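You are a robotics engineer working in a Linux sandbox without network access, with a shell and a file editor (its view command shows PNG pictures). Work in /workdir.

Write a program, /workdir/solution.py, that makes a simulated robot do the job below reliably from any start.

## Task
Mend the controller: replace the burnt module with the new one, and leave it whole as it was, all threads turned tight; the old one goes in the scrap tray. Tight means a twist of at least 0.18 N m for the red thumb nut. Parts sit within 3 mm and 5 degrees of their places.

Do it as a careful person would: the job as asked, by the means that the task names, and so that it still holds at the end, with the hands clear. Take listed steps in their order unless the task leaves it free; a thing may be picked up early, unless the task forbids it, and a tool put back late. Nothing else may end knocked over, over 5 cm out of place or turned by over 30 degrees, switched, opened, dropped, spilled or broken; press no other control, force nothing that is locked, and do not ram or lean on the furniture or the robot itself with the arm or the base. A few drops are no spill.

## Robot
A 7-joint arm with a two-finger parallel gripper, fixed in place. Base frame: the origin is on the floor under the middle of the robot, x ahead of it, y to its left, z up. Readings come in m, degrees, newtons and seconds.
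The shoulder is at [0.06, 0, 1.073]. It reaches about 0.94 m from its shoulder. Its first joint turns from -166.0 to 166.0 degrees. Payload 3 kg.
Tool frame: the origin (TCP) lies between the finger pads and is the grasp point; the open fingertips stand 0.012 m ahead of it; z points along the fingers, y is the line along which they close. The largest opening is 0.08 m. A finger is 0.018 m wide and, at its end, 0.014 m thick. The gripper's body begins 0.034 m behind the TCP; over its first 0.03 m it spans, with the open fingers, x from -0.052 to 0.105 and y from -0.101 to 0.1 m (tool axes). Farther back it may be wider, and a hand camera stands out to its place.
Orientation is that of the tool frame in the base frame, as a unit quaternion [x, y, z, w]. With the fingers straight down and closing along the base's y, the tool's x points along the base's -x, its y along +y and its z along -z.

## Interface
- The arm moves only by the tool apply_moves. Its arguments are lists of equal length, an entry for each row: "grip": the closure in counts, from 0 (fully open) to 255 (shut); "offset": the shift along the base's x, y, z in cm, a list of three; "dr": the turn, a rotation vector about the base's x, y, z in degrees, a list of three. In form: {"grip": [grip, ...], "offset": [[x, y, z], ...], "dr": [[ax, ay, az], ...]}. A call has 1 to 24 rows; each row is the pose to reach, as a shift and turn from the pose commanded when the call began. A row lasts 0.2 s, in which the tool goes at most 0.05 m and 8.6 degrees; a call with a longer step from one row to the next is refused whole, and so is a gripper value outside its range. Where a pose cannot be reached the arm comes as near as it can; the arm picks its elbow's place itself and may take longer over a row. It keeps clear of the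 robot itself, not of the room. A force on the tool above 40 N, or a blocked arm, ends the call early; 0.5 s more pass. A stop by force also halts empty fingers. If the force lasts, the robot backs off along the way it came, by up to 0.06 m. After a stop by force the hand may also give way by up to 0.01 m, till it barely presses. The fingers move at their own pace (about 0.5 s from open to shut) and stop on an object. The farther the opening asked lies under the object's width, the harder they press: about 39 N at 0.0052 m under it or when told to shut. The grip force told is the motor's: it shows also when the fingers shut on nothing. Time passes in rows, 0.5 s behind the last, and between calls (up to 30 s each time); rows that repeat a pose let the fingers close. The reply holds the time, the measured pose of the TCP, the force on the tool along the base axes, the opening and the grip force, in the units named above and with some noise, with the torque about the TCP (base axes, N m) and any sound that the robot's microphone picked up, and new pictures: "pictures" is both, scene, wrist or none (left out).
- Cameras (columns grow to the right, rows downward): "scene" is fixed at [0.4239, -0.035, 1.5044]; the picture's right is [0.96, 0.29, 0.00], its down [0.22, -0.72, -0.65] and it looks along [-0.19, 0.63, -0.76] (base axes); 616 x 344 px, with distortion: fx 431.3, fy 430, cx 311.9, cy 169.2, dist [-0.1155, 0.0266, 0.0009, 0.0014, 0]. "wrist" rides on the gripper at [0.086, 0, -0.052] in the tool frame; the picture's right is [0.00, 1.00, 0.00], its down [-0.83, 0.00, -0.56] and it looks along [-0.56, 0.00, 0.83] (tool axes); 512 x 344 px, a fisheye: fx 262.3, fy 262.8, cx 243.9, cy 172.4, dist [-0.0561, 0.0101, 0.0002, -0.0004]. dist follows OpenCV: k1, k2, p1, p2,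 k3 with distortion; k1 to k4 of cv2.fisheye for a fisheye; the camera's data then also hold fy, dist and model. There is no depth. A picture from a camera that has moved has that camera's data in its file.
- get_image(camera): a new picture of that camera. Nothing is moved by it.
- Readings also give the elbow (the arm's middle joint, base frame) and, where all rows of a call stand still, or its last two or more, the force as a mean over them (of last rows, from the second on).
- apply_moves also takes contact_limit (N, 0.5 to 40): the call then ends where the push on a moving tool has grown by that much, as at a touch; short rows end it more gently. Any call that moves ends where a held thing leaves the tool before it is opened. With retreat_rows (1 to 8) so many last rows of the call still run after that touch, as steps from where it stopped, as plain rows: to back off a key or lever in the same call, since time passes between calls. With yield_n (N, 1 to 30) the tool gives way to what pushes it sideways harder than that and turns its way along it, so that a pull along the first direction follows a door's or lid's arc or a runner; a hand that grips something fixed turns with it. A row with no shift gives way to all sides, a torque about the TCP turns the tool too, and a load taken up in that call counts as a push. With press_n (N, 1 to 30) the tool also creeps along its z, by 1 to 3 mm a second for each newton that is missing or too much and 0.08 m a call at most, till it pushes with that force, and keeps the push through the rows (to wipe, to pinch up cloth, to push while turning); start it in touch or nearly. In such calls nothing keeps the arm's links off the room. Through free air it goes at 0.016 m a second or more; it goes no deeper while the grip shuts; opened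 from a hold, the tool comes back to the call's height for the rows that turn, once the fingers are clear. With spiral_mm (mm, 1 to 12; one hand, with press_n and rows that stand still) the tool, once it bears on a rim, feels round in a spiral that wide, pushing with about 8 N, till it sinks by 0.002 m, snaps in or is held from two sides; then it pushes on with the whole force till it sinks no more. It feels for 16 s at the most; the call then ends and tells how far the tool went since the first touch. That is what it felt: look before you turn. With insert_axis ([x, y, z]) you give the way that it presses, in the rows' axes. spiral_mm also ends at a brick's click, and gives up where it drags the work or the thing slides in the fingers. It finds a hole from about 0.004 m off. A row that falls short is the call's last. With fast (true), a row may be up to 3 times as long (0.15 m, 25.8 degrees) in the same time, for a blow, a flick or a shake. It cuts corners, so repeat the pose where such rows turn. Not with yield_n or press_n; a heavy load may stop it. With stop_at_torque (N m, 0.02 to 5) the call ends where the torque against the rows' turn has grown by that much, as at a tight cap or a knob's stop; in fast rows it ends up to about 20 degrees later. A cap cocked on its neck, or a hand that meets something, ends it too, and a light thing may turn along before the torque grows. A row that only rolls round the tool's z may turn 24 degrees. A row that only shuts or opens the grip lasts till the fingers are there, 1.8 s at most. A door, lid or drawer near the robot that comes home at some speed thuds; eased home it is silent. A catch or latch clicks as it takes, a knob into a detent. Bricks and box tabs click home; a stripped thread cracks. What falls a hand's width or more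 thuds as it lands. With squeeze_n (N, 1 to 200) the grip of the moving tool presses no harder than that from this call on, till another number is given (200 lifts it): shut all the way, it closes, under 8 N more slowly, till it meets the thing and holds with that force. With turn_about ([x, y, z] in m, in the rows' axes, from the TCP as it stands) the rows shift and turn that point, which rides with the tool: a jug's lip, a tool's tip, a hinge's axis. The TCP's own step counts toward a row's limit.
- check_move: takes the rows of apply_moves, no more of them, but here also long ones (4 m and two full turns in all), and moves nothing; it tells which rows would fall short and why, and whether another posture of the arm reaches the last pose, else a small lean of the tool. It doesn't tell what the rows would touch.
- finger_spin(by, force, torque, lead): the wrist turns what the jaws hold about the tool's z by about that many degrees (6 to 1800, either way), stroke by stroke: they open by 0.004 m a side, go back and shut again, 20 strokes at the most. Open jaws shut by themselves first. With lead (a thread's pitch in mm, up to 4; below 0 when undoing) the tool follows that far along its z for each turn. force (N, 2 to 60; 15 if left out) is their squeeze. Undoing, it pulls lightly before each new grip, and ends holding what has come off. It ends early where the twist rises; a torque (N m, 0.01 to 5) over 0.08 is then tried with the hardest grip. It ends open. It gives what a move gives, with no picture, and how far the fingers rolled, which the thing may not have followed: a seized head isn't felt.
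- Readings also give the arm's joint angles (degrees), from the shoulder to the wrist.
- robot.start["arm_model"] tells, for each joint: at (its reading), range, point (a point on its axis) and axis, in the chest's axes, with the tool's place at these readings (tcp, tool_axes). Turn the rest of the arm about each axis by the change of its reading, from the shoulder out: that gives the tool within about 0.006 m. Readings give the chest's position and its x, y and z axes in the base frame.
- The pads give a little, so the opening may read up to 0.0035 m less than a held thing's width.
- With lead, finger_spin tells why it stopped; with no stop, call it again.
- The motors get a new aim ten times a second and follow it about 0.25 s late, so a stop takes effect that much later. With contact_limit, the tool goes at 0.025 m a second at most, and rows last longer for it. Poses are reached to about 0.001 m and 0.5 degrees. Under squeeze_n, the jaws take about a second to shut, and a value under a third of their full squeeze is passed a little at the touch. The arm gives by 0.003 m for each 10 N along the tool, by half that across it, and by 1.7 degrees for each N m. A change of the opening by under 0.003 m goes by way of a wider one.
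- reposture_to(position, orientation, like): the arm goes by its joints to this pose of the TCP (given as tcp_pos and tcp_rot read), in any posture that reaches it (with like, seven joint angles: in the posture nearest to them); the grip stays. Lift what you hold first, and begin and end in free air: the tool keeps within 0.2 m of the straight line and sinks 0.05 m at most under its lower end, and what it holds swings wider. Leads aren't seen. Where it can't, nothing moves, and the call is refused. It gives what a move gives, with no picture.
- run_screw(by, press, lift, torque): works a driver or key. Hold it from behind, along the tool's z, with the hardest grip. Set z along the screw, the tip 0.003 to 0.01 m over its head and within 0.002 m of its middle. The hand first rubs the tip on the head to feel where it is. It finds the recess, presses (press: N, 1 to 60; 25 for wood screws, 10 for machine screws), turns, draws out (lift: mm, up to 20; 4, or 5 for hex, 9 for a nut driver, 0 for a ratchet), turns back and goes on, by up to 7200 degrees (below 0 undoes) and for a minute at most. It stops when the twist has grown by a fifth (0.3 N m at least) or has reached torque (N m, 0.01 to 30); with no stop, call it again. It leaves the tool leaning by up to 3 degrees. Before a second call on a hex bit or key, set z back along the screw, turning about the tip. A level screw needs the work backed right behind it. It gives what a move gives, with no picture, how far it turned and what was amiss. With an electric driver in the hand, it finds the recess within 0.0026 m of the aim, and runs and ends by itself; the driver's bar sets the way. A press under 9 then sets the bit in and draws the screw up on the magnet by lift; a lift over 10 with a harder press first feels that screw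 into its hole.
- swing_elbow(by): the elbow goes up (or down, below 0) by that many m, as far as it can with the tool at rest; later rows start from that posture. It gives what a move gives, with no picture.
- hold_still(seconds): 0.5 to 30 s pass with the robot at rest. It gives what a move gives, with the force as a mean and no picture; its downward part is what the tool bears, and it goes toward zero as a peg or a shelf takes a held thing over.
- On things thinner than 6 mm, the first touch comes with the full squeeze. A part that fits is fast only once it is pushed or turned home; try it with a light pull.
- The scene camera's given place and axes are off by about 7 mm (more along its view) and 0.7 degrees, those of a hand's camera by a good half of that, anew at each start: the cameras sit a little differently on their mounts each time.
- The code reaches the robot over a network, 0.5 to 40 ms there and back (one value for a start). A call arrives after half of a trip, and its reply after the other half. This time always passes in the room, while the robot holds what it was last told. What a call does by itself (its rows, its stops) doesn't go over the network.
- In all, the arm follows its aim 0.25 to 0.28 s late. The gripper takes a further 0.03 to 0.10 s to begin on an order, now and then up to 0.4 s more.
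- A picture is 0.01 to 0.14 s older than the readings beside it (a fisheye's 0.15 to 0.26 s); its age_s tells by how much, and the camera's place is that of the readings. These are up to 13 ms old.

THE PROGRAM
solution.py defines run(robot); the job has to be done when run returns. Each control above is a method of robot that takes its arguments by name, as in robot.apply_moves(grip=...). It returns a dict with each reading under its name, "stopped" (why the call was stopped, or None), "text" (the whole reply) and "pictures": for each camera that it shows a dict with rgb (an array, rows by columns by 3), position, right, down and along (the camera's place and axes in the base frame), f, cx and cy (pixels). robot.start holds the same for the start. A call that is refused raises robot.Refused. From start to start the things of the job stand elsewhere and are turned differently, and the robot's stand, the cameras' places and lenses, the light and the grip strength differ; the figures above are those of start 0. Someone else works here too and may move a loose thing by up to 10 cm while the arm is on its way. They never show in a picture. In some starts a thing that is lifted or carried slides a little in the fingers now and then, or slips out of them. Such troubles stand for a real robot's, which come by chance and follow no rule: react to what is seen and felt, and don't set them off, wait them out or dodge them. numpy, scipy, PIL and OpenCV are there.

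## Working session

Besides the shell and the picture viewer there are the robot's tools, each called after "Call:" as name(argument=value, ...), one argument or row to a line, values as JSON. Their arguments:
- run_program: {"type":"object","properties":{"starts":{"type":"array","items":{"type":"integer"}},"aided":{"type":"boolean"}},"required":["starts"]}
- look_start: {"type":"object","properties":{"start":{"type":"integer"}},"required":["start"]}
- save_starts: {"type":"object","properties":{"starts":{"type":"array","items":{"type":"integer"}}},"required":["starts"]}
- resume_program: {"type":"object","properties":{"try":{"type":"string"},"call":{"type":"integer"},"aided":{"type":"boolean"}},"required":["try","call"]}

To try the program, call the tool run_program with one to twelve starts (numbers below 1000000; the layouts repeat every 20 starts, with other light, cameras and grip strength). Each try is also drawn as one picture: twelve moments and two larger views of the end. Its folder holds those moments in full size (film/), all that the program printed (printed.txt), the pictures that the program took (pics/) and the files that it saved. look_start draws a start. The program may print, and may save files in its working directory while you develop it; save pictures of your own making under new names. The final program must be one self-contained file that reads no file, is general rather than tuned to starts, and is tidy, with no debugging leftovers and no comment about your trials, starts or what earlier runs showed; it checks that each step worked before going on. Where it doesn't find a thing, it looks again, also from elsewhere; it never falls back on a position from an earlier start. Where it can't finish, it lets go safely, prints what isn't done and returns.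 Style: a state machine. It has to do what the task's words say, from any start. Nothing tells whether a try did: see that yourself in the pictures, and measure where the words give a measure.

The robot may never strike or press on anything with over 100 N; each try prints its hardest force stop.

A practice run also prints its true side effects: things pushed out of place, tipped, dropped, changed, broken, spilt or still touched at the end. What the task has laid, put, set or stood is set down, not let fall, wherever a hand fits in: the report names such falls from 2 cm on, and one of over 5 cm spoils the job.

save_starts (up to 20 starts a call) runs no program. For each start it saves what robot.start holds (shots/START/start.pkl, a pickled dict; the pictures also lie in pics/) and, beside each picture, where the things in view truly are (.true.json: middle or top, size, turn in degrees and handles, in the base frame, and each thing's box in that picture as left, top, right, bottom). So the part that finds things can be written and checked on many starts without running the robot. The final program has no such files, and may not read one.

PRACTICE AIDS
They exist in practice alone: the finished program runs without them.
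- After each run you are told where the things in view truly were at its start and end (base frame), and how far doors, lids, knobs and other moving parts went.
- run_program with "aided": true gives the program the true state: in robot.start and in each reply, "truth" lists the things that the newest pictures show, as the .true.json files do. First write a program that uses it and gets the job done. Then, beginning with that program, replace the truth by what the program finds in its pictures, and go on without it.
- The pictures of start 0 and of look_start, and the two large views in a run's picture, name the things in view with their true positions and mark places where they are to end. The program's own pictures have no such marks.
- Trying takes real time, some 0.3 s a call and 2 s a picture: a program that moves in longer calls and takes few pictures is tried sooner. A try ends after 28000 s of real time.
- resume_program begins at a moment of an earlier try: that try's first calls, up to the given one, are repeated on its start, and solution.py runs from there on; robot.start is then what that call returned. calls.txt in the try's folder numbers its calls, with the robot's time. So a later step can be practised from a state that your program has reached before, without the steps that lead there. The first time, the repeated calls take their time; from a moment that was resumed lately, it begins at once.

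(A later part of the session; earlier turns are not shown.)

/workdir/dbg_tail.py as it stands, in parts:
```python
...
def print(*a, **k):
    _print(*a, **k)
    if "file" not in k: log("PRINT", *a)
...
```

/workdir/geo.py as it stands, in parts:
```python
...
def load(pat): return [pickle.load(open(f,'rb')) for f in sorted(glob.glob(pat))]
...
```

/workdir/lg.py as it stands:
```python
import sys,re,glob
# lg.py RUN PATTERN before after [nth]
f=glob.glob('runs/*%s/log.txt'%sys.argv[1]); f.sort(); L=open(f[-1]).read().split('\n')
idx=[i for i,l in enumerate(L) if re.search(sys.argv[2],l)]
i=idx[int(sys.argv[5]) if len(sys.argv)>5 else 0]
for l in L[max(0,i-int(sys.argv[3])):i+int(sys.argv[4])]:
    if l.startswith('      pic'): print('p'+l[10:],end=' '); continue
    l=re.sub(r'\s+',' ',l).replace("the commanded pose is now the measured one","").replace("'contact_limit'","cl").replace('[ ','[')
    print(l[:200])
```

```bash
cd /workdir && cat src/f_plan.py
```

```text
# ---------------------------------------------------------------------------------------- planning

LEANS = (0, 3, -3, 7, -7, 14, -14, 22, -22, 26, -26, 30, -30, 34, 38, 42, 46)


def lean_cost(tool_axes):
    lean = angle_between(tool_axes[:, 2], -Z)
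    return lean / 10 if lean < max(LEANS) + 2 else np.inf


class Site:
    """Where a part is to go: its seat in the frame of a base, how deep it sinks in to get there,
    and the steps in which it may be turned there, if not just by its own period."""

    def __init__(self, base, seat, depth=0.0, period=None):
        self.base, self.seat, self.depth, self.period = base, seat, depth, period

    def lies(self, part, hold):
        """The ways for the held part to lie there, each with a cost."""
        return [(0.0, self.seat)]

    def options(self, part, hold):
        """Poses of the part in the base's frame, each with a cost."""
        yaws = range(0, 360, self.period or part.period)
        return [(cost, Pose(lie.p, turn(Z, yaw) @ lie.R)) for cost, lie in self.lies(part, hold) for yaw in yaws]

    def least_cost(self, part, hold):
        return min([np.inf] + [cost + lean_cost(lie.R @ hold.R.T) for cost, lie in self.lies(part, hold)])


class Rest(Site):
    """A bare spot of the mat, where a part is set down as nearly upright as may be for a better grip."""

    def lies(self, part, hold):
        up, lies = hold.R[:, 2], []
        upright = np.clip(np.degrees(np.arctan2(up[0], -up[2])), min(LEANS), max(LEANS))
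        for lean in (upright,) + LEANS:
            R = DOWN @ turn(Y, lean) @ hold.R
            tilt = angle_between(R[:, 2], Z)
            if tilt < part.tilt + 3:
                lies.append((tilt / 6, Pose(self.seat.p - (part.hull @ R[2]).min() * Z, R)))
        return lies

    def options(self, part, hold):
        return [(cost + (part.period == 360) * abs(pose.yaw) / 45, pose) for cost, pose in super().options(part, hold)]


class Planner:
    """Chooses poses of the hand that the arm can take and that keep clear of things."""

    def __init__(self, arm, bench):
        self.arm, self.bench = arm, bench
        self.shunned = []

    def troubles(self, tool):
        """How often a pose like this one has led to trouble in the present step."""
        gaps = [tool.gap_to(other) for other in self.shunned]
        return sum(np.linalg.norm(gap[:3]) < 0.03 and np.linalg.norm(gap[3:]) < 0.5 for gap in gaps)

    def strain(self, tool):
        """A cost for leaning, for stretching, for turning the camera away from the controller's front,
        and for coming near a pose that has led to trouble."""
        if not self.arm.can_take(tool):
            return np.inf
        return (lean_cost(tool.R) + 200 * max(0, self.arm.overreach(tool) + 0.008)
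                + abs(wrap(heading(tool) - self.bench.frame.yaw - 90)) / 180 + 8 * self.troubles(tool))

    def room(self, tool, opening, *but):
        """How far the hand and the wrist keep from the bench and from all things but the given ones."""
        points, margins = hand_skin(round(opening, 3))
        room = self.bench.room(np.vstack([tool.at(points), self.arm.wrist(tool) + UNDER_WRIST]), *but)
        return np.min(room - np.pad(margins, (0, len(UNDER_WRIST))))

    def crowding(self, tool, opening, part):
        """A cost for coming close to things at this pose and on the way down to it."""
        room = min(self.room(tool.shifted(up * Z), opening, part) for up in (0, 0.008, 0.02))
        return np.inf if room < -0.001 else 800 * max(0, 0.003 - room)

    @staticmethod
    def cheapest(options, further_cost, limit=np.inf):
        """The option with the least total of its listed cost and a further one that is slow to find."""
        best = None
        for cost, option in sorted(options, key=lambda entry: entry[0]):
            if cost >= limit:
                break
            cost += further_cost(option, limit - cost)
            if cost < limit:
                best, limit = option, cost
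        return (np.inf if best is None else limit), best

    def placing(self, part, hold, opening, site, limit=np.inf):
        """The best pose for the held part at a site, in the frame of the site's base: (cost, pose)."""
        def tool(seat):
            return site.base.pose * seat * hold.inverse()

        options = [(cost + self.strain(tool(seat)), seat) for cost, seat in site.options(part, hold)]
        return self.cheapest(options, lambda seat, _: self.crowding(tool(seat), opening, part), limit)

    def grasp(self, part, site):
        """The best way to take a part so that it can go to a site: the tool's pose and the grip; or None.
        A part goes into a close fit only from a square grip on it as it stands upright,
        and a grip that has led to trouble serves only for bringing it to a rest."""
        grips = [grip for grip in part.grips() if not site.depth or (part.tilt < 15 and not grip.skew)]
        options = []
        for grip, lean, (rank, tips) in itertools.product(grips, LEANS, enumerate(part.tip_levels)):
            down = unit(grip.closing * grip.closing[2] - Z)
            axis = turn(grip.closing, lean) @ down
            ahead = 0.006 * np.cos(np.radians(lean)) + 0.009 * abs(np.sin(np.radians(lean)))
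            axes = np.column_stack([np.cross(grip.closing, axis), grip.closing, axis])
            tool = Pose(grip.point - 0.006 * axis - (tips + ahead) * down, axes)
            hold = part.squared(tool.inverse() * part.pose)
            least = site.least_cost(part, hold)
            awkward = 1.5 * rank + 2 * bool(grip.skew) + grip.skew / 10
            if isinstance(site, Rest) or not self.troubles(tool):
                options.append((self.strain(tool) + awkward + least, (tool, grip, hold, least)))

        def further_cost(option, limit):
            tool, grip, hold, least = option
            cost = self.crowding(tool, grip.opening, part)
            if cost < limit and self.room(tool, grip.least, part) < -0.002:
                return np.inf
            return cost if cost >= limit else cost + self.placing(part, hold, grip.least + 0.010, site, limit - cost + least)[0] - least

        best = self.cheapest(options, further_cost)[1]
        return best and best[:2]

    def over_stud(self, point):
        """The most upright pose with the tool at a point that the arm reaches with a little to spare."""
        outward = unit((point - self.arm.shoulder) * [1, 1, 0])
        poses = [pointing(point, self.bench.frame.yaw + 90, np.tan(np.radians(lean)) * outward - Z) for lean in np.arange(0, 10, 0.5)]
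        return next((pose for pose in poses if self.arm.overreach(pose) <= -0.004), poses[-1])

    def rest(self, part):
        """A site on the mat with room all round, near the robot; or None. A long part lies along the controller."""
        spots = lattice(np.arange(-0.26, 0.23, 0.02), np.arange(-0.22, 0.12, 0.02), [-BLOCK_HEIGHT])
        points = self.bench.frame.at(spots)
        length = max(0, part.shape.half[0] - 0.015)
        stretch = [self.bench.frame.at(spots + x * X) for x in np.linspace(-length, length, 7)]
        bare = np.min([self.bench.lookup(self.bench.bare, under) for under in stretch], axis=0)
        room = np.min([box.distance(points + 0.055 * Z) for box in self.bench.boxes(part)], axis=0)
        beyond = np.array([self.arm.overreach(pointing(point, 0)) for point in points])
        merit = 2 * np.minimum(bare, 0.05) + np.minimum(room, 0.11) - np.maximum(beyond + 0.06, 0)
        merit -= 0.4 * np.maximum(spots[:, 1] + 0.08, 0) + 0.5 * np.maximum(np.abs(spots[:, 0]) - 0.2, 0)
        merit[bare < (0.016 if length else 0.028)] = -np.inf
        return Rest(self.bench.block, Pose(spots[merit.argmax()]), period=180 if length else 30) if np.isfinite(merit.max()) else None

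    def lookouts(self, thing, point, count, yaws=None):
        """Poses from which the camera sees a thing at a point well, from different sides."""
        spots = point + lattice(*([-h, 0, h] for h in np.minimum(thing.shape.half, 0.015)))
        screens = self.bench.boxes(thing)
        options = []
        for yaw in self.bench.frame.yaw + 90 + np.arange(0, 360, 20) if yaws is None else yaws:
            for height in thing.view_height + np.arange(0, 0.13, 0.02):
                tool = self.arm.within_reach(pointing(point + height * Z, yaw))
                if self.arm.can_take(tool) and self.room(tool, FULL_OPENING) > 0.02:
                    seen = 1 - hidden(screens, tool.at(self.arm.lens.p), spots).mean()
                    options.append((seen - 0.3 * self.strain(tool) - 2 * height, tool))
                    break
        chosen = []
        while options and len(chosen) < count:
            apart = [min([80] + [abs(wrap(heading(tool) - heading(other))) for other in chosen]) for _, tool in options]
            chosen.append(options.pop(np.argmax([merit + gap / 120 for (merit, _), gap in zip(options, apart)]))[1])
        chosen.sort(key=self.arm.roll)
        here = self.arm.roll(self.arm.tool)
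        return chosen[::-1] if chosen and here > (self.arm.roll(chosen[0]) + self.arm.roll(chosen[-1])) / 2 else chosen

    def route(self, goal, load, hold):
        """Poses from here to the goal: straight, or else over the top at the least height that is clear."""
        start = self.arm.aim
        burden = np.zeros((0, 3)) if load is None else Box(hold, *load.bounds).skin(0.008)

        def room(tool):
            return min([self.room(tool, max(self.arm.opening, self.arm.gap), load)] + list(self.bench.room(tool.at(burden), load)))

        routes = []
        for top in [-np.inf] + list(max(start.p[2], goal.p[2]) + np.array([0, 0.015, 0.03, 0.05, 0.08, 0.12, 0.17])):
            a, b = (self.arm.within_reach(end.shifted((top - end.p[2]) * Z)) if top > end.p[2] else end for end in (start, goal))
            across = self.arm.path(a, b, 0.03)
            clear = min(room(tool) for tool in [a] + self.arm.path(a, b, 0.01))
            rise = [] if a is start else self.arm.path(start, a, 0.02)
            sink = [] if b is goal else self.arm.path(b, goal, 0.02)
            routes.append((clear, rise + rise[-1:] + across + across[-1:] * bool(sink) + sink))
            if clear > 0.012:
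                break
        return max(routes, key=lambda entry: entry[0])[1]
```

```bash
cd /workdir && cat src/g_skills.py
```

```text
# ------------------------------------------------------------------------------------------ skills

FAIR_SHARE = 0.42
HEAVIEST_PART = 5.5


class Worker:
    """Looking, taking and placing, each checked."""

    def __init__(self, robot):
        self.arm, self.bench = Arm(robot), Bench()
        self.planner = Planner(self.arm, self.bench)
        self.mount = Pose()
        self.load = self.hold = self.hold_seen = None
        self.doubts = Counter()

    # Moving

    def check_load(self, stopped=None):
        """Notices that the carried part has left the fingers."""
        if self.load is not None:
            self.load.pose = self.arm.tool * self.hold
            if "left" in (stopped or ""):
                self.arm.set_jaws(0.0)
            if not self.arm.gripping:
                part, self.load = self.load, None
                part.pose, part.seen = self.bench.landing(part), False
                self.arm.set_jaws(0.02)
                raise Setback(f"the {part.name} slipped out of the fingers")

    def travel(self, goal, must_arrive=True):
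        stopped = self.arm.follow(self.planner.route(goal, self.load, self.hold), rest=2)
        self.check_load(stopped)
        if stopped and (must_arrive or stopped != OUT_OF_REACH) and np.linalg.norm(self.arm.tool.p - goal.p) > 0.02:
            self.planner.shunned.append(goal)
            raise Setback(f"the arm stopped on its way: {stopped}")

    def feel(self, way, force, step=0.002):
        """Moves gently until something is touched. Tells whether that happened."""
        stopped = self.arm.shift(way, step, contact_limit=force)
        self.check_load(stopped)
        return stopped is not None

    def reaches(self, goal, force):
        """Moves gently to a pose near other things. Tells whether it got there, and shuns the pose if not."""
        for _ in range(2):
            stopped = self.arm.move(goal, 0.004, contact_limit=force)
            self.check_load(stopped)
            if not stopped or np.linalg.norm(self.arm.tool.p - goal.p) < 0.003:
                return True
        self.planner.shunned.append(goal)
        return False

    def back_off(self):
        self.rise(0.02)
        raise Setback("something is in the hand's way")

    def rise(self, height):
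        self.check_load(self.arm.move(self.arm.within_reach(self.arm.aim.shifted(height * Z)), 0.015))

    # Looking

    def look(self):
        tool = self.arm.tool
        screens = finger_boxes(tool, self.arm.gap + 0.002, 0.002) + [palm_box(tool)]
        return View(self.arm.picture("wrist"), self.mount, screens)

    def look_from(self, poses):
        views = []
        for pose in poses:
            self.travel(pose, must_arrive=False)
            views.append(self.look())
            views[-1].screens += self.load.boxes() if self.load else []
        return views

    def survey(self, wide=False):
        """Pictures of the bench round the controller."""
        frame = self.bench.frame
        aims = [(0.17, -0.10, 0), (0, 0, 0), (-0.17, -0.10, 0)]
        if wide:
            aims = [(-0.2, 0.02, -60), (-0.04, 0.03, -70), (0, -0.12, 0), (0.04, 0.03, 70), (0.22, 0.02, 60)]
        return self.look_from([self.arm.aimed_at(frame.at([x, y, 0]), frame.yaw + 90 + yaw, 0.27, 30) for x, y, yaw in aims])

    def doubt(self, thing):
        """A glance has not shown a thing in its place. It is looked for, twice at the most in one step."""
        self.doubts[thing] += 1
        if self.doubts[thing] <= 2:
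            thing.seen = False
            raise Setback(f"the {thing.name} does not seem to be where it was")

    def follow_base(self, base, views):
        """Follows a small shift of the controller or the tray, and notices a large one."""
        views, screens = [view for view in views if view.camera.p[2] > base.pose.p[2] + 0.04], self.bench.boxes(base)
        if sum(len(view.outline(base.shape, base.pose, screens)[0]) for view in views) < 25:
            return
        pose, share = fit([(base.shape, Pose())], base.pose, views, screens, slack(0.001, 0.0001, 0.01, 0.5))
        if share >= base.least_share:
            self.believe(base, pose)
        elif share < base.least_share - 0.15:
            self.doubt(base)

    def believe(self, thing, pose):
        if thing is self.bench.block:
            self.bench.shift_block(pose)
        thing.pose, thing.seen = pose, True

    def guesses(self, thing, views):
        """Likely poses of a thing in the pictures, the best first."""
        bench, screens = self.bench, self.bench.screens(thing)
        levels = (0.012 - BLOCK_HEIGHT, 0.032 - BLOCK_HEIGHT, 0.012, 0.030) if thing.portable else (-BLOCK_HEIGHT - thing.bounds[0][2],)
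        found = [entry for level in levels for entry in likely_poses(thing.shape, views, screens, bench.frame, level, 8)]
        if isinstance(thing, Module) and thing.pose is not None:
            for level in (0.028 - BLOCK_HEIGHT, 0.028):
                plates = likely_poses(PLATE, views, screens, bench.frame, level, 3)
                found += [(contrast, pose * Pose([0, 0, -0.012], turn(X, 180))) for contrast, pose in plates]
        found = [(contrast, pose) for contrast, pose in found if bench.may_lie_at(thing, pose.p)]
        ranked = []
        for contrast, pose in sorted(found, key=lambda entry: -entry[0])[:10]:
            if thing in (bench.block, bench.bar) and pose.R[:, 0] @ bench.frame.R[:, 0] < 0:
                pose = pose * Pose(R=turn(Z, 180))
            pose, share = bench.recognise(thing, pose, views)
            share -= 0 if thing.pose is None else max(0, np.linalg.norm(pose.p - thing.pose.p) - 0.15)
            if all(np.linalg.norm(pose.p - other.p) > 0.02 or share > merit for merit, other in ranked):
                ranked.append((share, pose))
        return sorted(ranked, key=lambda entry: -entry[0])

    def inspect(self, thing, guess):
        """Looks closely at a guessed pose. Gives how well the thing matches there, its pose and the pictures."""
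        views = self.look_from(self.planner.lookouts(thing, guess.p, thing.view_count))
        if not views:
            return 0.0, guess, views
        if thing is not self.bench.block and self.bench.on_block(guess):
            on_block = self.bench.frame.inverse() * guess
            self.follow_base(self.bench.block, views)
            guess = self.bench.frame * on_block
        pose, share = self.bench.recognise(thing, guess, views)
        return (0.0, pose, []) if self.bench.mistaken(thing, pose, views) else (share, pose, views)

    def facing(self, module, pose, views):
        """Tells a module's two ends apart by its tabs, looking along it if need be."""
        screens = self.bench.boxes(module)
        evidence = tab_evidence(pose, views, screens)
        if abs(evidence) < 0.4:
            views = views + self.look_from(self.planner.lookouts(module, pose.p, 2, pose.yaw + np.array([80, 100, -80, -100])))
            evidence = tab_evidence(pose, views, screens)
        return pose if evidence >= 0 else pose * Pose(R=turn(Z, 180))

    def places_to_look(self, thing, album):
        if thing.pose is not None:
            yield thing.pose
        for wide in (False, True):
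            album += self.survey(wide)
            yield from (guess for _, guess in self.guesses(thing, album)[:3])

    def locate(self, thing):
        """Finds a thing: where it is believed to be, or else anywhere on the bench.
        If nothing matches well, the best fair match is taken."""
        thing.seen, album, findings = False, [], []
        for guess in self.places_to_look(thing, album):
            findings.append(self.inspect(thing, guess))
            share, pose, views = findings[-1]
            album += views
            if share >= thing.least_share:
                break
        else:
            if isinstance(thing, Module):
                for _, guess, views in sorted((found for found in findings if found[2]), key=lambda found: -found[0])[:3]:
                    pose, share = self.bench.make_out(thing, guess, views)
                    findings.append((share, pose, views))
        share, pose, views = max(findings, key=lambda found: found[0], default=(0, None, None))
        if share < FAIR_SHARE:
            raise Setback(f"the {thing.name} was not found")
        self.believe(thing, self.facing(thing, pose, views) if thing is self.bench.new else pose)

    # Handling

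    def hold_in_view(self, expected):
        """How the held part lies in the fingers in a new picture, and that picture."""
        tool, view = self.arm.tool, self.look()
        seen, strength = find_in_hand(self.load, tool * expected, view, self.bench.boxes(self.load), tool.R)
        return (tool.inverse() * seen if strength > 0.3 else expected), view

    def take_hold(self, part, expected):
        """Records how the part lies in the closed fingers."""
        self.load, self.hold = part, part.squared(self.arm.tool.inverse() * expected)
        self.hold_seen, _ = self.hold_in_view(self.hold)
        if np.linalg.norm(self.hold_seen.p - self.hold.p) > 0.004 or angle_between(self.hold_seen.R[:, 2], self.hold.R[:, 2]) > 4:
            self.hold = self.hold_seen

    def check_hold(self):
        """Follows a slide in the fingers, if a second picture from higher up bears it out. Gives the last picture."""
        for second in (False, True):
            if second:
                self.rise(0.015)
            seen, view = self.hold_in_view(self.hold_seen)
            shift = (seen.p - self.hold_seen.p) * [1, 0, 1]
            if np.linalg.norm(shift) < 0.0013 and angle_between(seen.R[:, 2], self.hold_seen.R[:, 2]) < 2.6:
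                return view
        self.hold, self.hold_seen = Pose(self.hold.p + shift, seen.R @ self.hold_seen.R.T @ self.hold.R), seen
        self.check_load()
        return view

    def close_in(self, part, tool, opening):
        """Brings the open fingers round a part, with a last look on the way."""
        self.travel(self.arm.within_reach(tool.shifted(0.045 * Z)))
        self.arm.set_jaws(opening)
        views, screens = [self.look()], self.bench.boxes(part)
        if len(views[0].outline(part.shape, part.pose, screens)[0]) > 20:
            pose, share = fit(part.pieces(part.pose), part.pose, views, screens, slack(0.0005, 0.0001, 0.1, 1))
            if share < 0.25 or np.linalg.norm(pose.p - part.pose.p) > 0.003:
                self.doubt(part)
        above = tool.shifted(-0.020 * tool.R[:, 2])
        for goal, within in ((above, 0.0012), (tool, 0.0007)):
            if not self.reaches(goal, 6):
                self.back_off()
            self.arm.settle(goal, within)

    def take(self, part, site):
        """Picks a part up so that it can go to the site. False if there is no such grip."""
        grasp = self.planner.grasp(part, site)
        if grasp is None:
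            return False
        tool, grip = grasp
        self.close_in(part, tool, grip.opening)
        self.arm.set_jaws(0.0)
        if not self.arm.gripping or not grip.least - 0.005 < self.arm.gap < grip.most + 0.005:
            self.arm.set_jaws(grip.opening)
            self.planner.shunned.append(tool)
            part.seen = False
            raise Setback(f"the fingers did not close on the {part.name}")
        self.take_hold(part, part.pose)
        self.lift()
        return True

    def lift(self):
        """Lifts the gripped part clear, or lets it go again if it is caught on something."""
        start = self.arm.aim
        if self.feel(0.024 * Z, 12, 0.004) or self.arm.pull > HEAVIEST_PART:
            self.arm.move(start, 0.002, contact_limit=15)
            self.planner.shunned.append(self.arm.tool)
            self.bench.block.seen = False
            raise Setback(f"the {self.release().name} is caught")
        self.check_hold()

    def release(self):
        part, self.load = self.load, None
        part.pose, part.seen = self.arm.tool * self.hold, False
        self.arm.set_jaws(min(self.arm.gap + 0.009, FULL_OPENING))
        return part

    def line_up(self, site):
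        """Brings the carried part close over its site, looking at both on the way. Gives its seat, or None."""
        def over(height):
            return (site.base.pose * seat * self.hold.inverse()).shifted((site.depth + height) * Z)

        for _ in range(3):
            hold = self.hold
            _, seat = self.planner.placing(self.load, hold, self.arm.gap + 0.009, site)
            if seat is None:
                return None
            self.travel(over(0.030))
            self.follow_base(site.base, [self.check_hold()])
            if self.hold is hold:
                break
        if self.reaches(over(0.006), 8):
            self.follow_base(site.base, [self.look()])
            self.arm.settle(over(0.004), 0.0005 if site.depth else 0.0012, self.load.shape.half.max())
            self.check_load()
        elif site.depth:
            self.back_off()
        return site.base.pose * seat

    def lower(self, site, seat, allowed):
        """Lowers the carried part by touch, and works it in if it sticks. Tells whether it came down far enough."""
        def too_high():
            return (self.arm.tool * self.hold).p[2] - seat.p[2]

        for _ in range(3):
            before = too_high()
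            touched = self.feel(-(before + 0.006) * Z, self.load.touch_force)
            if touched and (too_high() < allowed or before - too_high() < 0.001):
                break
        if site.depth and too_high() > allowed:
            self.arm.press_down(6)
        if site.depth and too_high() > max(allowed, site.depth - 0.003):
            self.arm.press_down(6, spiral_mm=4)
        self.check_load()
        return too_high() < allowed + 0.001

    def set_down(self, site):
        """Sets the carried part down at its site and lets go. False if it cannot go there as it is held."""
        for allowed in (0.0022, 0.0022) if site.depth else (0.004, 0.008, 0.015):
            seat = self.line_up(site)
            if seat is None:
                return False
            if self.lower(site, seat, allowed):
                self.release()
                return True
            self.rise(0.02)
        return False

    def carry(self, part, site):
        """Takes a part to a site; or to a rest on the mat, if it needs another grip first."""
        if self.load is None:
            self.locate(part)
            if not self.take(part, site):
                site = self.resting_place(part)
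                if not self.take(part, site):
                    raise Setback(f"there is no room to grip the {part.name}")
        if not self.set_down(site) and not self.set_down(self.resting_place(part)):
            raise Setback(f"there is no room to set the {part.name} down")
        self.withdraw()

    def resting_place(self, part):
        self.bench.chart(self.survey())
        site = self.planner.rest(part)
        if site is None:
            raise Setback("there is no bare spot on the mat")
        return site

    def withdraw(self):
        self.arm.shift(-0.022 * self.arm.tool.R[:, 2], 0.008)
        self.rise(0.02)
```

```bash
cd /workdir && cat src/h_job.py
```

```text
# --------------------------------------------------------------------------------------------- job

THREAD_PITCH_MM = 1.0
LEAST_TWIST, AMPLE_TWIST = 0.22, 0.30
PARKING_Y = -0.035
NUT_FOOT, NUT_START, NUT_ENTRY, NUT_GRIP_Z = 0.0104, 0.0058, 0.0042, 0.0505


class State(Enum):
    FIND_CONTROLLER = "find the controller"
    SURVEY_BENCH = "look over the bench"
    FIND_THING = "find a thing"
    UNSCREW_NUT = "unscrew a thumb nut"
    PARK_NUT = "put a thumb nut aside"
    PARK_BAR = "put the clamp bar aside"
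    SCRAP_MODULE = "put the burnt module in the scrap tray"
    FIT_MODULE = "fit the new module"
    LAY_BAR = "lay the clamp bar on its studs"
    START_NUT = "put a thumb nut on its stud"
    TIGHTEN_NUT = "tighten a thumb nut"
    CHECK_WORK = "check the work"
    DONE = "done"


class Repair(Worker):
    """The state machine. Each state does one step; what is then known of the parts decides the next."""

    MOST_STEPS, MOST_SETBACKS_IN_A_ROW = 130, 10

    def __init__(self, robot):
        super().__init__(robot)
        self.calibrated = self.surveyed = self.checked = False
        self.first_views = []
        self.actions = {
            State.FIND_CONTROLLER: self.find_controller, State.SURVEY_BENCH: self.survey_bench, State.FIND_THING: self.locate,
            State.UNSCREW_NUT: self.unscrew_nut, State.PARK_NUT: self.park_nut, State.PARK_BAR: self.park_bar,
            State.SCRAP_MODULE: self.scrap_module, State.FIT_MODULE: self.fit_module, State.LAY_BAR: self.lay_bar,
            State.START_NUT: self.start_nut, State.TIGHTEN_NUT: self.tighten_nut, State.CHECK_WORK: self.check_work}

    def run(self):
        setbacks = 0
        for _ in range(self.MOST_STEPS):
            state, thing = self.next_state()
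            if state is State.DONE:
                print("Done: the new module is in, both nuts are tight and the burnt module is in the tray.")
                return
            self.checked = False
            try:
                self.actions[state](thing)
                if state not in (State.SURVEY_BENCH, State.FIND_THING):
                    setbacks, self.doubts, self.planner.shunned = 0, Counter(), []
            except (Setback, self.arm.robot.Refused) as trouble:
                print(f"Could not {state.value} this time: {trouble}.")
                setbacks, self.surveyed = setbacks + 1, self.load is not None
                if setbacks >= self.MOST_SETBACKS_IN_A_ROW:
                    break
        self.give_up()

    # What is where

    def sits_at(self, part, place, within, height, tilt):
        miss = self.bench.frame.local(part.pose.p) - place
        return part is not self.load and np.linalg.norm(miss[:2]) < within and abs(miss[2]) < height and part.tilt < tilt

    def stud_under(self, nut):
        within, height = (0.008, 0.008) if nut.threaded else (0.003, 0.0052)
        return next((x for x in (-STUD_X, STUD_X) if self.sits_at(nut, [x, 0, NUT_Z + 0.003], within, height, 12)), None)

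    def crossed(self, nut):
        """Whether a nut has run tight before reaching the bar."""
        return nut.tight and self.bench.frame.local(nut.pose.p)[2] > NUT_Z + 0.0025

    def parking_under(self, nut):
        return next((x for x in (-STUD_X, STUD_X) if self.sits_at(nut, [x, PARKING_Y, NUT_FOOT], 0.006, 0.003, 10)), None)

    def bar_at(self, place, within, height, tilt):
        askew = abs((self.bench.bar.pose.yaw - self.bench.frame.yaw + 90) % 180 - 90)
        return self.sits_at(self.bench.bar, place, within, height, tilt) and askew < 4

    def bar_on_studs(self):
        return self.bar_at([0, 0, BAR_Z], 0.003, 0.0022, 3)

    def bar_out_of_the_way(self):
        bench = self.bench
        room = bench.bar.boxes()[0].distance(bench.frame.at([bench.socket_x, 0, MODULE_Z]))
        aside = bench.bar is not self.load and not bench.on_block(bench.bar.pose) and room > 0.06
        return aside or self.bar_at([0, PARKING_Y, 0.020], 0.008, 0.004, 5)

    def burnt_in_tray(self):
        return self.bench.burnt is not self.load and self.bench.tray.holds(self.bench.burnt)

    def new_in_socket(self):
        new = self.bench.new
        askew = abs(wrap(new.pose.yaw - self.bench.frame.yaw))
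        return self.sits_at(new, [self.bench.socket_x, 0, MODULE_Z], 0.003, 0.0022, 6) and askew < 5

    def next_state(self):
        bench = self.bench
        if not self.calibrated:
            return State.FIND_CONTROLLER, None
        if not self.surveyed and bench.block.seen:
            return State.SURVEY_BENCH, None
        for thing in [bench.block, bench.tray] + bench.parts:
            if not thing.seen and thing is not self.load:
                return State.FIND_THING, thing
        nuts = sorted(bench.nuts, key=lambda nut: nut is not self.load)
        swapped = self.new_in_socket()
        for nut in nuts:
            nut.threaded = self.stud_under(nut) is not None
            nut.tight &= nut.threaded
            if nut.threaded and self.load is None and (self.crossed(nut) or not (swapped and self.bar_on_studs())):
                return State.UNSCREW_NUT, nut
        if not swapped and self.load not in (bench.burnt, bench.new):
            if not self.bar_out_of_the_way():
                loose = [nut for nut in nuts if self.parking_under(nut) is None]
                return (State.PARK_NUT, loose[0]) if loose and self.load is not bench.bar else (State.PARK_BAR, bench.bar)
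        if not self.burnt_in_tray() and self.load in (None, bench.burnt):
            return State.SCRAP_MODULE, bench.burnt
        if not swapped:
            return State.FIT_MODULE, bench.new
        if not self.bar_on_studs() and self.load in (None, bench.bar):
            return State.LAY_BAR, bench.bar
        for nut in sorted(nuts, key=lambda nut: (nut is not self.load, not nut.threaded)):
            if not nut.tight:
                return (State.TIGHTEN_NUT if nut.threaded else State.START_NUT), nut
        return (State.DONE if self.checked else State.CHECK_WORK), None

    # The states

    def sight_controller(self):
        """The controller's rough pose, from either camera, with the hand moved about if need be."""
        home = self.arm.tool
        for angle in (0, 35, -35, 70, -70):
            if angle:
                about = Pose(self.arm.shoulder, turn(Z, angle))
                self.arm.move(Pose(about.at(home.p - about.p), about.R @ home.R), rest=2)
            for camera in ("scene", "wrist"):
                pose = spot_controller(View(self.arm.picture(camera)), self.arm.shoulder)
                if pose is not None:
                    return pose
        raise Setback("it is not in sight")

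    def find_controller(self, _):
        bench, arm = self.bench, self.arm
        rough = self.sight_controller()
        arm.move(arm.aimed_at(rough.p, rough.yaw + 90, 0.32, 28), rest=2)
        views = [self.look()]
        frame = spot_controller(views[0], arm.shoulder)
        if frame is None:
            raise Setback("the hand's camera does not see it")
        self.assume_closed(frame)
        bench.chart(views)
        front = frame.yaw + 90
        sights = ((-70, 0.23, 34), (0, 0.20, 18), (80, 0.23, 34), (0, 0.18, 48))
        poses = [arm.aimed_at(frame.p, front + yaw, distance, tilt) for yaw, distance, tilt in sights]
        poses += [arm.within_reach(pointing(frame.at([x, -0.005, 0.078]), front)) for x in (-0.07, 0.07)]
        views += self.look_from(poses)
        frame, self.mount, share = calibrate(WHOLE_CONTROLLER, frame, views, controller_screens(frame))
        if share < 0.6:
            raise Setback("its pictures do not agree")
        self.assume_closed(frame)
        warmth = [surface_warmth(MODULE_ENDS, frame * Pose([x, 0, MODULE_Z]), views, bench.bar.boxes()) for x in SOCKET_X]
        bench.socket_x, bench.plain_warmth = SOCKET_X[np.nanargmax(warmth)], np.nanmedian(warmth)
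        self.believe(bench.burnt, frame * Pose([bench.socket_x, 0, MODULE_Z]))
        self.first_views, self.calibrated = views[:5], True

    def survey_bench(self, _):
        bench = self.bench
        views, self.first_views = self.first_views + self.survey(), []
        self.follow_base(bench.block, views)
        for thing in (bench.tray, bench.pad) + (bench.new,) * (bench.new.pose is None):
            for share, pose in self.guesses(thing, views)[:1]:
                if share > thing.least_share:
                    thing.pose = pose
        bench.chart(views)
        self.surveyed = True

    def assume_closed(self, frame):
        bench = self.bench
        bench.block.pose, bench.block.seen = frame, True
        self.believe(bench.bar, frame * Pose([0, 0, BAR_Z]))
        for nut, x in zip(bench.nuts, (-STUD_X, STUD_X)):
            self.believe(nut, frame * Pose([x, 0, NUT_Z]))
            nut.threaded = True

    def enclose_nut(self, nut):
        """Sets the open fingers round a nut on its stud, on the stud's axis."""
        x, height = self.stud_under(nut), self.bench.frame.local(nut.pose.p)[2]
        if x is None:
            raise Setback("it is not on its stud")
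        self.close_in(nut, self.planner.over_stud(self.bench.frame.at([x, 0, max(height, NUT_Z) + 0.005])), 0.040)

    def unscrew_nut(self, nut):
        self.locate(nut)
        self.enclose_nut(nut)
        below = nut.pose.p - self.arm.tool.p
        nut.tight = nut.seen = False
        for attempt in range(7):
            harder = {"force": 20} if attempt < 4 else {"force": 35, "torque": 0.6}
            self.arm.spin(by=-1800, lead=-THREAD_PITCH_MM, **harder)
            if self.arm.gripping:
                nut.threaded = False
                self.take_hold(nut, Pose(self.arm.tool.p + below, nut.pose.R))
                self.hold = Pose([*self.hold.p[:2], self.hold_seen.p[2]], self.hold.R)
                self.lift()
                return
            if self.arm.tool.p[2] > self.bench.frame.p[2] + NUT_GRIP_Z + 0.002:
                self.move_to_height(NUT_GRIP_Z)
        self.withdraw()
        self.bench.block.seen = False
        raise Setback("it does not come off")

    def move_to_height(self, height):
        self.arm.shift((self.bench.frame.p[2] + height - self.arm.tool.p[2]) * Z, 0.002, contact_limit=6)

    def free_end(self, nut, taken):
        """The end of the controller nearest to a nut, of those that the other nut has not taken."""
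        other = taken(next(other for other in self.bench.nuts if other is not nut))
        return -other if other is not None else np.copysign(STUD_X, self.bench.frame.local(nut.pose.p)[0])

    def park_nut(self, nut):
        self.carry(nut, Site(self.bench.block, Pose([self.free_end(nut, self.parking_under), PARKING_Y, NUT_FOOT])))

    def park_bar(self, bar):
        self.carry(bar, Site(self.bench.block, Pose([0, PARKING_Y, 0.020])))

    def scrap_module(self, burnt):
        tray = self.bench.tray
        if self.load is None:
            self.locate(tray)
        lie = squared_to(burnt.pose.R, Z)
        self.carry(burnt, Site(tray, Pose((tray.floor - (burnt.hull @ lie[2]).min()) * Z, lie), period=15))

    def fit_module(self, new):
        self.carry(new, Site(self.bench.block, Pose([self.bench.socket_x, 0, MODULE_Z]), 0.005))

    def lay_bar(self, bar):
        self.carry(bar, Site(self.bench.block, Pose([0, 0, BAR_Z]), STUD_TOP - BAR_Z + 0.005))

    def start_nut(self, nut):
        self.carry(nut, Site(self.bench.block, Pose([self.free_end(nut, self.stud_under), 0, NUT_Z + NUT_START]), NUT_ENTRY))

    def tighten_nut(self, nut):
        self.enclose_nut(nut)
        nut.pose = self.bench.frame * Pose([self.stud_under(nut), 0, NUT_Z])
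        nut.seen = self.bench.block.seen = False
        for attempt in range(5):
            self.move_to_height(NUT_GRIP_Z)
            stopped = self.arm.spin(by=1800, lead=THREAD_PITCH_MM, force=20, torque=LEAST_TWIST)
            nut.tight = (bool(stopped) or attempt >= 2) and self.wrench() >= LEAST_TWIST
            if nut.tight:
                break
        self.arm.set_jaws(0.045)
        self.withdraw()
        if not nut.tight:
            raise Setback("it did not come down tight on the bar")

    def wrench(self):
        """Turns a nut on by small steps with the hardest grip. Gives the greatest twist that it bore, in N m."""
        if self.arm.roll(self.arm.tool) < 80 - ROLL_RANGE:
            self.arm.twist(-80)
        self.arm.set_jaws(0.0)
        twists, borne = [0.0, 0.0], 0.0
        while borne < AMPLE_TWIST and len(twists) < 22:
            twists.append(self.arm.twist(3))
            borne = max(borne, np.mean(twists[-3:]))
        self.arm.set_jaws(0.040)
        return borne

    def check_work(self, _):
        self.locate(self.bench.tray)
        self.locate(self.bench.burnt)
        self.clear_hands()
        self.checked = True

    def clear_hands(self):
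        frame = self.bench.frame
        self.travel(self.arm.aimed_at(frame.p, frame.yaw + 90, 0.3, 30))

    def unfinished(self):
        bench = self.bench
        goals = (("the burnt module into the scrap tray", (bench.tray, bench.burnt), self.burnt_in_tray),
                 ("the new module into its socket", (bench.new,), self.new_in_socket),
                 ("the clamp bar back onto its studs", (bench.new, bench.bar), lambda: self.new_in_socket() and self.bar_on_studs()),
                 ("both thumb nuts tight", (), lambda: all(nut.tight for nut in bench.nuts)))
        return [goal for goal, things, met in goals if any(thing.pose is None for thing in things) or not met()]

    def give_up(self):
        print(f"Not done: {'; '.join(self.unfinished()) or 'the last check of the work'}.")
        try:
            if self.load is not None and not self.set_down(self.resting_place(self.load)):
                raise Setback("no room")
        except (Setback, self.arm.robot.Refused):
            if self.load is not None:
                self.arm.shift(-0.3 * Z, 0.004, contact_limit=4)
                self.release()
        self.withdraw()
        self.rise(0.08)


def run(robot):
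    Repair(robot).run()
```

```bash
cd /workdir && ls runs | tail -15; python lg.py 025_start17103 "out of reach" 14 22 | cut -c1-260
```

```text
024_start9712
024_start9813
024_start9916
025_start17001
025_start17103
025_start17205
025_start17307
025_start17411
025_start17514
025_start19000
025_start19104
025_start19206
025_start19310
025_start19416
025_start19502
 apply t=887 [-96.6 -92.9 60.7] yaw 158.9 lean 0.1 F [-0.3, 0.4, 0.1] gap 20.1/0 q7 -159 
 apply t=888 [-97.1 -93.6 60.7] yaw 166.2 lean 0.0 F [-0.3, -0.1, 0.1] gap 20.1/0 q7 -166 
p122  tabs 0.00
 grasp new module Site None 0.0s
 apply t=893 [144.6 -147. 164.3] yaw 14.9 lean 3.6 F [0.2, 0.0, 0.1] gap 20.1/0 q7 -13 
 apply t=894 [169.8 -151.9 175.2] yaw -0.1 lean 4.1 F [-0.5, -0.2, -0.4] gap 20.1/0 q7 0 
p123  apply t=897 [-0.6 -53.4 174.3] yaw -0.1 lean 4.1 F [-0.7, -0.5, -0.2] gap 20.1/0 q7 -4 
p124  apply t=899 [-168.3 -152.3 175.1] yaw -0.1 lean 4.1 F [-0.4, 0.3, 0.6] gap 20.1/0 q7 26 
p125  grasp new module Rest (array([-97.2, -98.2, -20. ]), 'yaw -155 lean 34 open 0.032 room 4.0', 'skew', 0) 22.1s
 apply t=908 [-123.5 -118.6 78. ] yaw 132.4 lean 21.0 F [0.0, 0.0, 0.6] gap 20.1/0 q7 -165 
 apply t=910 [-114.7 -110.4 59.9] yaw 156.7 lean 25.6 F [-0.3, 0.5, 0.6] gap 20.1/0 q7 -209 out of reach, approached as far as the arm can: row 5 (row 5: the arm would meet the robot's body; short by 
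PRINT Could not fit the new module this time: the arm stopped on its way: out of reach.
STATE t=910 SURVEY_BENCH None
 apply t=915 [123. -146.5 157.3] yaw 26.0 lean 2.4 F [0.5, -0.1, -0.3] gap 20.1/0 q7 -77 
 apply t=917 [170.2 -153.1 176.3] yaw -0.2 lean 4.2 F [-0.5, -0.8, 1.0] gap 20.1/0 q7 -55 
p126  apply t=919 [0.2 -52.2 175. ] yaw -0.2 lean 4.3 F [0.7, 0.3, 0.5] gap 20.1/0 q7 -33 
p127  apply t=922 [-169.6 -153.7 174.8] yaw -0.2 lean 4.2 F [-0.6, 0.1, 0.4] gap 20.1/0 q7 -6 
p128  refit 0.95 [230.3 100.3 0.2] [-0.5 -0.6 0. ] 0.03
 recognise 0.75 scrap tray at [205. -27.5 -32.6] yaw 166.6 tilt 0.0 (3 views, 0.3s)
 recognise 0.27 scrap tray at [-388.5 -33.3 -32.2] yaw -90.4 tilt 0.0 (3 views, 0.3s)
 recognise 0.30 scrap tray at [-437.9 -33.4 -32.2] yaw 88.7 tilt 0.0 (3 views, 0.3s)
 recognise 0.82 foam pad at [-178.3 -126.3 -39. ] yaw 62.0 tilt 0.0 ERR [-0. -2.1 -0.5] dyaw 91.0 true tilt 0 (3 views, 0.5s)
 recognise 0.52 foam pad at [-408.9 335.5 -38.9] yaw 91.8 tilt 0.0 ERR [-230.6 459.7 -0.4] dyaw 120.9 true tilt 0 (3 views, 0.4s)
 recognise 0.28 foam pad at [-170.5 -259.5 -39. ] yaw -179.2 tilt 0.0 ERR [7.7 -135.3 -0.5] dyaw -150.2 true tilt 0 (3 views, 0.4s)
 recognise 0.25 foam pad at [-211.3 -259.5 -39. ] yaw 89.5 tilt 0.0 ERR [-33. -135.3 -0.5] dyaw 118.6 true tilt 0 (3 views, 0.2s)
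 recognise 0.37 foam pad at [165.1 -259.1 -39. ] yaw 178.9 tilt 0.0 ERR [343.4 -134.9 -0.5] dyaw -152.1 true tilt 0 (3 views, 0.3s)
 recognise 0.33 foam pad at [209.7 -259.4 -39. ] yaw 90.3 tilt 0.0 ERR [388. -135.2 -0.5] dyaw 119.4 true tilt 0 (3 views, 0.4s)
 recognise 0.25 foam pad at [-213.4 -259.5 -39. ] yaw 89.5 tilt 0.0 ERR [-35.1 -135.3 -0.5] dyaw 118.5 true tilt 0 (3 views, 0.4s)
 recognise 0.27 foam pad at [-240.4 -259.4 -39. ] yaw 90.0 tilt 0.0 ERR [-62.1 -135.2 -0.5] dyaw 119.1 true tilt 0 (3 views, 0.3s)
```

```bash
cd /workdir && cat dbg_tail.py toss_tail.py
```

```text
# ===== development harness (not part of the final program) =====
import pickle, time as _time, traceback
np.set_printoptions(precision=1, suppress=True, linewidth=250)
_T = {"truth": [], "n": 0, "job": None}
def log(*a):
    with open("log.txt", "a") as f: print(*a, file=f)
_SKIP = ('chest', 'elbow', 'tcp_', 'time', 'ft_f', 'torque:', 'finger_gap', 'grasp', 'joint angles', 'stops so', 'joints allow', 'mean force')
class Spy:
    def __init__(s, r): s.r = r; s.start = r.start; s.Refused = r.Refused
    def __getattr__(s, name):
        def call(**kw):
            rep = getattr(s.r, name)(**kw); job = _T["job"]
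            if rep.get("truth"): _T["truth"] = rep["truth"]
            if name == "get_image":
                cam = kw["camera"]; P = dict(rep["pictures"][cam]); rd = job.arm.reading
                P.update(tcp_pos=rd["tcp_pos"], tcp_rot=rd["tcp_rot"], truth=rep.get("truth"), gap=rd["finger_gap"], mount=(job.mount.p, job.mount.R),
                         beliefs=[None if t.pose is None else (t.pose.p, t.pose.R) for t in [job.bench.block, job.bench.tray, job.bench.pad] + job.bench.parts], socket=job.bench.socket_x, plain=job.bench.plain_warmth)
                pickle.dump(P, open("x%03d.pkl" % _T["n"], "wb")); log("      pic", _T["n"]); _T["n"] += 1
            else:
                T = Pose(rep["tcp_pos"], Rotation.from_quat(rep["tcp_rot"]).as_matrix()); fr = job.bench.block.pose or Pose()
                extra = " | ".join(x for x in rep["text"].split("\n") if not x.startswith(_SKIP))
                opts = {k: v for k, v in kw.items() if k not in ("grip", "offset", "dr")}
                log("      %s t=%.0f" % (name[:5], rep["time"]), fr.local(T.p) * 1e3, "yaw %.1f lean %.1f" % (wrap(heading(T) - fr.yaw - 90), angle_between(T.R[:, 2], -Z)), "F", rep["ft_force"], "gap %.1f/%.0f" % (rep["finger_gap"] * 1e3, rep["grasp_force"]), "q7 %.0f" % rep["joint angles"][6], opts or "", extra[:170])
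            return rep
        return call
_NAMES = {"thumb nut": ("red thumb nut", 0.0029), "clamp bar": ("clamp bar", 0), "burnt module": ("burnt module", -0.0021), "new module": ("new module", -0.0021), "scrap tray": ("scrap tray", 0), "foam pad": ("pink foam pad", 0), "controller": ("heater controller block", 0.003)}
def _versus(thing, pose):
    name, dz = _NAMES[thing.name]
    tr = [t for t in _T["truth"] if t["name"] == name and "centre" in t]
    fr = _T["job"].bench.frame
    out = "%s at %s yaw %.1f tilt %.1f" % (thing.name, fr.local(pose.p) * 1e3, wrap(pose.yaw - fr.yaw), angle_between(pose.R[:, 2], Z))
    if tr:
        t = min(tr, key=lambda t: np.linalg.norm(t["centre"] - pose.p))
        out += " ERR %s dyaw %.1f true tilt %s" % ((pose.p - t["centre"] - dz * pose.R[:, 2]) @ fr.R * 1e3, wrap(pose.yaw - t["yaw"]), t.get("tilt"))
    return out
def _wrap(owner, name, after):
    old = getattr(owner, name) if not isinstance(owner, dict) else owner[name]
    def new(*a, **k):
        t = _time.time(); r = old(*a, **k); after(r, a, _time.time() - t); return r
    if isinstance(owner, dict): owner[name] = new
    else: setattr(owner, name, new)
_wrap(Bench, "recognise", lambda r, a, t: log("    recognise %.2f" % r[1], _versus(a[1], r[0]), "(%d views, %.1fs)" % (len(a[3]), t)))
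_wrap(Bench, "make_out", lambda r, a, t: log("    make_out %.2f" % r[1], _versus(a[1], r[0]), "(%d views, %.1fs)" % (len(a[3]), t)))
_wrap(Bench, "mistaken", lambda r, a, t: r and log("  MISTAKEN", a[1].name))
_wrap(globals(), "calibrate", lambda r, a, t: log("  calibrate %.2f" % r[2], r[0].p * 1e3, "%.2f" % r[0].yaw, r[1].p * 1e3))
_wrap(globals(), "tab_evidence", lambda r, a, t: log("    tabs %.2f" % r))
_wrap(globals(), "find_in_hand", lambda r, a, t: log("    in hand %.2f" % r[1], "shift", (r[0].p - a[1].p) @ a[4] * 1e3, "pitch %.1f" % np.degrees(Rotation.from_matrix(r[0].R @ a[1].R.T).as_rotvec() @ a[4][:, 1]), _versus(_T["job"].load, r[0])))
_wrap(Worker, "check_hold", lambda r, a, t: log("    hold", a[0].hold.p * 1e3, _versus(a[0].load, a[0].load.pose)))
_wrap(Worker, "inspect", lambda r, a, t: log("  inspect", r[0] >= a[1].least_share, _versus(a[1], r[1])))
_wrap(Repair, "wrench", lambda r, a, t: log("  wrench %.2f" % r))
_wrap(Worker, "release", lambda r, a, t: log("  release", _versus(r, r.pose)))
_wrap(Planner, "grasp", lambda r, a, t: log("  grasp", a[1].name, type(a[2]).__name__, r and (a[0].bench.frame.local(r[0].p) * 1e3, "yaw %.0f lean %.0f open %.3f room %.1f" % (wrap(heading(r[0]) - a[0].bench.frame.yaw - 90), angle_between(r[0].R[:, 2], -Z), r[1].opening, 1e3 * a[0].room(r[0], r[1].opening, a[1])), "skew", r[1].skew), "%.1fs" % t))
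_wrap(Repair, "next_state", lambda r, a, t: log("STATE t=%.0f" % a[0].arm.reading["time"], r[0].name, r[1] and r[1].name))
_fit = fit
def fit(pieces, pose, views, screens, freedom, *a, **k):
    r = _fit(pieces, pose, views, screens, freedom, *a, **k)
    if freedom[0] <= 0.001: log("    refit %.2f" % r[1], pieces[0][0].half * 2e3, (r[0].p - pose.p) @ _T["job"].bench.frame.R * 1e3, "%.2f" % wrap(r[0].yaw - pose.yaw))
    return r
_print = print
def print(*a, **k):
    _print(*a, **k)
    if "file" not in k: log("PRINT", *a)
def run(robot):
    job = _T["job"] = Repair(Spy(robot))
    try: job.run()
    except Exception:
        log(traceback.format_exc()); raise


# ===== repeated drops of a module (not part of the final program) =====
import os, re
_START = int(re.search(r"start(\d+)", os.getcwd()).group(1))
_RNG = np.random.default_rng(_START)
_NEW = _START // 1000 % 10 == 7
def _toss(job, home):
    b, arm = job.bench, job.arm
    part = b.new if _NEW else b.burnt
    job.locate(part)
    if not job.take(part, Site(b.tray, Pose([0, 0, 0.005], squared_to(part.pose.R, Z)), period=15)): return False
    a = b.frame.at([b.socket_x, 0, 0.036]); t = home if _NEW else b.tray.pose.p
    if _NEW or _RNG.random() < 0.6:
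        k = _RNG.uniform(0.15, 1.0); p = a + k * (t - a); p[2] = a[2] + 0.02
    else:
        p = t + np.r_[_RNG.uniform(-0.025, 0.025, 2), _RNG.uniform(0.035, 0.07)]
    goal = pointing(p, b.frame.yaw + 90 + _RNG.uniform(-40, 40))
    if _NEW: goal = Pose(goal.p, goal.R @ turn(Y, _RNG.uniform(-10, 45)))
    for _ in range(10):
        if job.planner.room(goal, 0.06, part) > 0.02: break
        goal = goal.shifted(0.01 * Z)
    job.travel(arm.within_reach(goal))
    log("DROP", part.name, b.frame.local(arm.tool.p) * 1e3, "tray", b.frame.local(t) * 1e3)
    arm.set_jaws(min(arm.gap + 0.02, 0.08)); arm.shift(0.025 * Z); arm.set_jaws(0.0)
    try: job.check_load()
    except Setback: pass
    job.surveyed = False
    return True
def run(robot):
    job = _T["job"] = Repair(Spy(robot))
    job.MOST_SETBACKS_IN_A_ROW = 6
    orig, rounds, home = job.next_state, [0], []
    def next_state():
        state, thing = orig()
        if not home and job.bench.new.seen: home.append(job.bench.new.pose.p)
        if state is (State.LAY_BAR if _NEW else State.FIT_MODULE):
            rounds[0] += 1
            try:
                if rounds[0] > (4 if _NEW else 5) or not _toss(job, home[0]): log("END after", rounds[0] - 1); return State.DONE, None
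            except Setback as e: log("TOSS FAILED", e)
            return next_state()
        return state, thing
    job.next_state = next_state
    try: job.run()
    except Exception:
        log(traceback.format_exc()); raise
```

```bash
cd /workdir && grep -n "out of reach" runs/025_start17103/log.txt | cut -c1-330 | head -8; grep -n calibrate runs/025_start17103/log.txt; grep -l "robot's body" runs/*/log.txt; python - <<'E'
import pickle,glob
import numpy as np
for s in (0,3,5):
    try:
        st=pickle.load(open(f'shots/{s}/start.pkl','rb'))
        print(s, st['chest position'], st['arm_model']['point'][1], st['arm_model']['range'])
    except Exception as e: print(e)
E
grep -h calibrate runs/022*/log.txt runs/02[45]*/log.txt 2>/dev/null | sort -u | head -30
```

```text
561:      apply t=910 [-114.7 -110.4   59.9] yaw 156.7 lean 25.6 F [-0.3, 0.5, 0.6] gap 20.1/0 q7 -209  out of reach, approached as far as the arm can: row 5 (row 5: the arm would meet the robot's body; short by 0.007 m and 9.0 degrees)
562:PRINT Could not fit the new module this time: the arm stopped on its way: out of reach.
608:      apply t=963 [-114.  -111.4   60.2] yaw 156.8 lean 25.4 F [0.5, -0.3, -0.2] gap 20.1/0 q7 -208  out of reach, approached as far as the arm can: row 5 (row 5: the arm would meet the robot's body; short by 0.006 m and 7.0 degrees)
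609:PRINT Could not fit the new module this time: the arm stopped on its way: out of reach.
655:      apply t=1016 [-112.8 -110.5   59. ] yaw 156.6 lean 25.6 F [-0.5, 0.3, -0.3] gap 20.1/0 q7 -209  out of reach, approached as far as the arm can: row 5 (row 5: the arm would meet the robot's body; short by 0.007 m and 8.0 degrees)
656:PRINT Could not fit the new module this time: the arm stopped on its way: out of reach.
702:      apply t=1068 [-114.6 -111.8   60. ] yaw 156.8 lean 25.5 F [0.9, 0.8, 0.1] gap 20.1/0 q7 -209  out of reach, approached as far as the arm can: row 5 (row 5: the arm would meet the robot's body; short by 0.007 m and 8.0 degrees)
703:PRINT Could not fit the new module this time: the arm stopped on its way: out of reach.
17:  calibrate 0.93 [428.3 455.3 784.8] -44.79 [-0.2  0.9  3.5]
runs/017_start7113/log.txt
runs/024_start9813/log.txt
runs/025_start17103/log.txt
0 [0.0001, 0.0, 1.073] [0.06, 0.0, 0.0] [[-164.0, 164.0], [-99.0, 99.0], [-164.0, 164.0], [6.0, 174.0], [-164.0, 164.0], [-33.0, 179.0], [-209.0, 119.0]]
3 [-0.0, 0.0, 1.073] [0.06, 0.0, 0.0] [[-164.0, 164.0], [-99.0, 99.0], [-164.0, 164.0], [6.0, 174.0], [-164.0, 164.0], [-33.0, 179.0], [-209.0, 119.0]]
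5 [-0.0001, -0.0001, 1.0729] [0.06, 0.0, 0.0] [[-164.0, 164.0], [-99.0, 99.0], [-164.0, 164.0], [6.0, 174.0], [-164.0, 164.0], [-33.0, 179.0], [-209.0, 119.0]]
  calibrate 0.84 [463.9 562.1 785.8] -45.15 [ 3.7  4.4 -7.7]
  calibrate 0.85 [393.1 562.7 784.5] -45.01 [ 0.9 -0.5  2.7]
  calibrate 0.86 [427.5 527.3 783.8] -44.96 [ 4.6  1.1 -2.9]
  calibrate 0.87 [533.4 562.6 786.3] -45.20 [-1.8  5.1 -3.1]
  calibrate 0.88 [710.6 314.  784.6] -44.99 [1.1 0.4 5.7]
  calibrate 0.90 [427.9 525.8 784.5] -44.99 [ 2.3  1.4 -2.8]
  calibrate 0.90 [480.  625.2 784. ] 0.07 [-1.2  0.6  5.2]
  calibrate 0.90 [575.2  20.1 785.4] -90.01 [-0.6  1.3 -4. ]
  calibrate 0.91 [280.3 725.8 783.9] -0.01 [ 0.5 -2.  -4. ]
  calibrate 0.91 [463.  490.8 785.3] -45.06 [-0.5 -0.6  4.2]
  calibrate 0.91 [463.2 561.5 786. ] -45.14 [-0.3  5.7  5.6]
  calibrate 0.91 [463.8 490.9 784.5] -44.90 [-4.2  0.8 -2.1]
  calibrate 0.91 [480.2 625.5 784. ] 0.21 [ 2.7  2.6 -0.9]
  calibrate 0.91 [534.  562.6 784.5] -44.86 [ 2.7  2.4 -1.6]
  calibrate 0.92 [356.7 596.9 784.1] -45.02 [-1.3 -3.  -2. ]
  calibrate 0.92 [357.5 597.8 785.1] -45.14 [0.  3.9 2.7]
  calibrate 0.92 [392.  561.6 785.7] -45.09 [-1.3 -1.1  1.5]
  calibrate 0.92 [393.1 632.5 785. ] -45.00 [-1.8 -2.4 10.1]
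  calibrate 0.92 [427.8 526.1 785.4] -45.02 [-2.8  1.8 -1.8]
  calibrate 0.92 [428.7 527.  784.2] -44.96 [ 2.  -1.   6.6]
  calibrate 0.93 [391.7 562.8 784.9] -45.05 [ 2.5 -2.8  3. ]
  calibrate 0.93 [393.3 562.8 785.9] -44.79 [-2.5 -4.4  0.2]
  calibrate 0.93 [428.3 455.3 784.8] -44.79 [-0.2  0.9  3.5]
  calibrate 0.95 [357.2 598.  785. ] -44.93 [-1.  -2.5 11.1]
```

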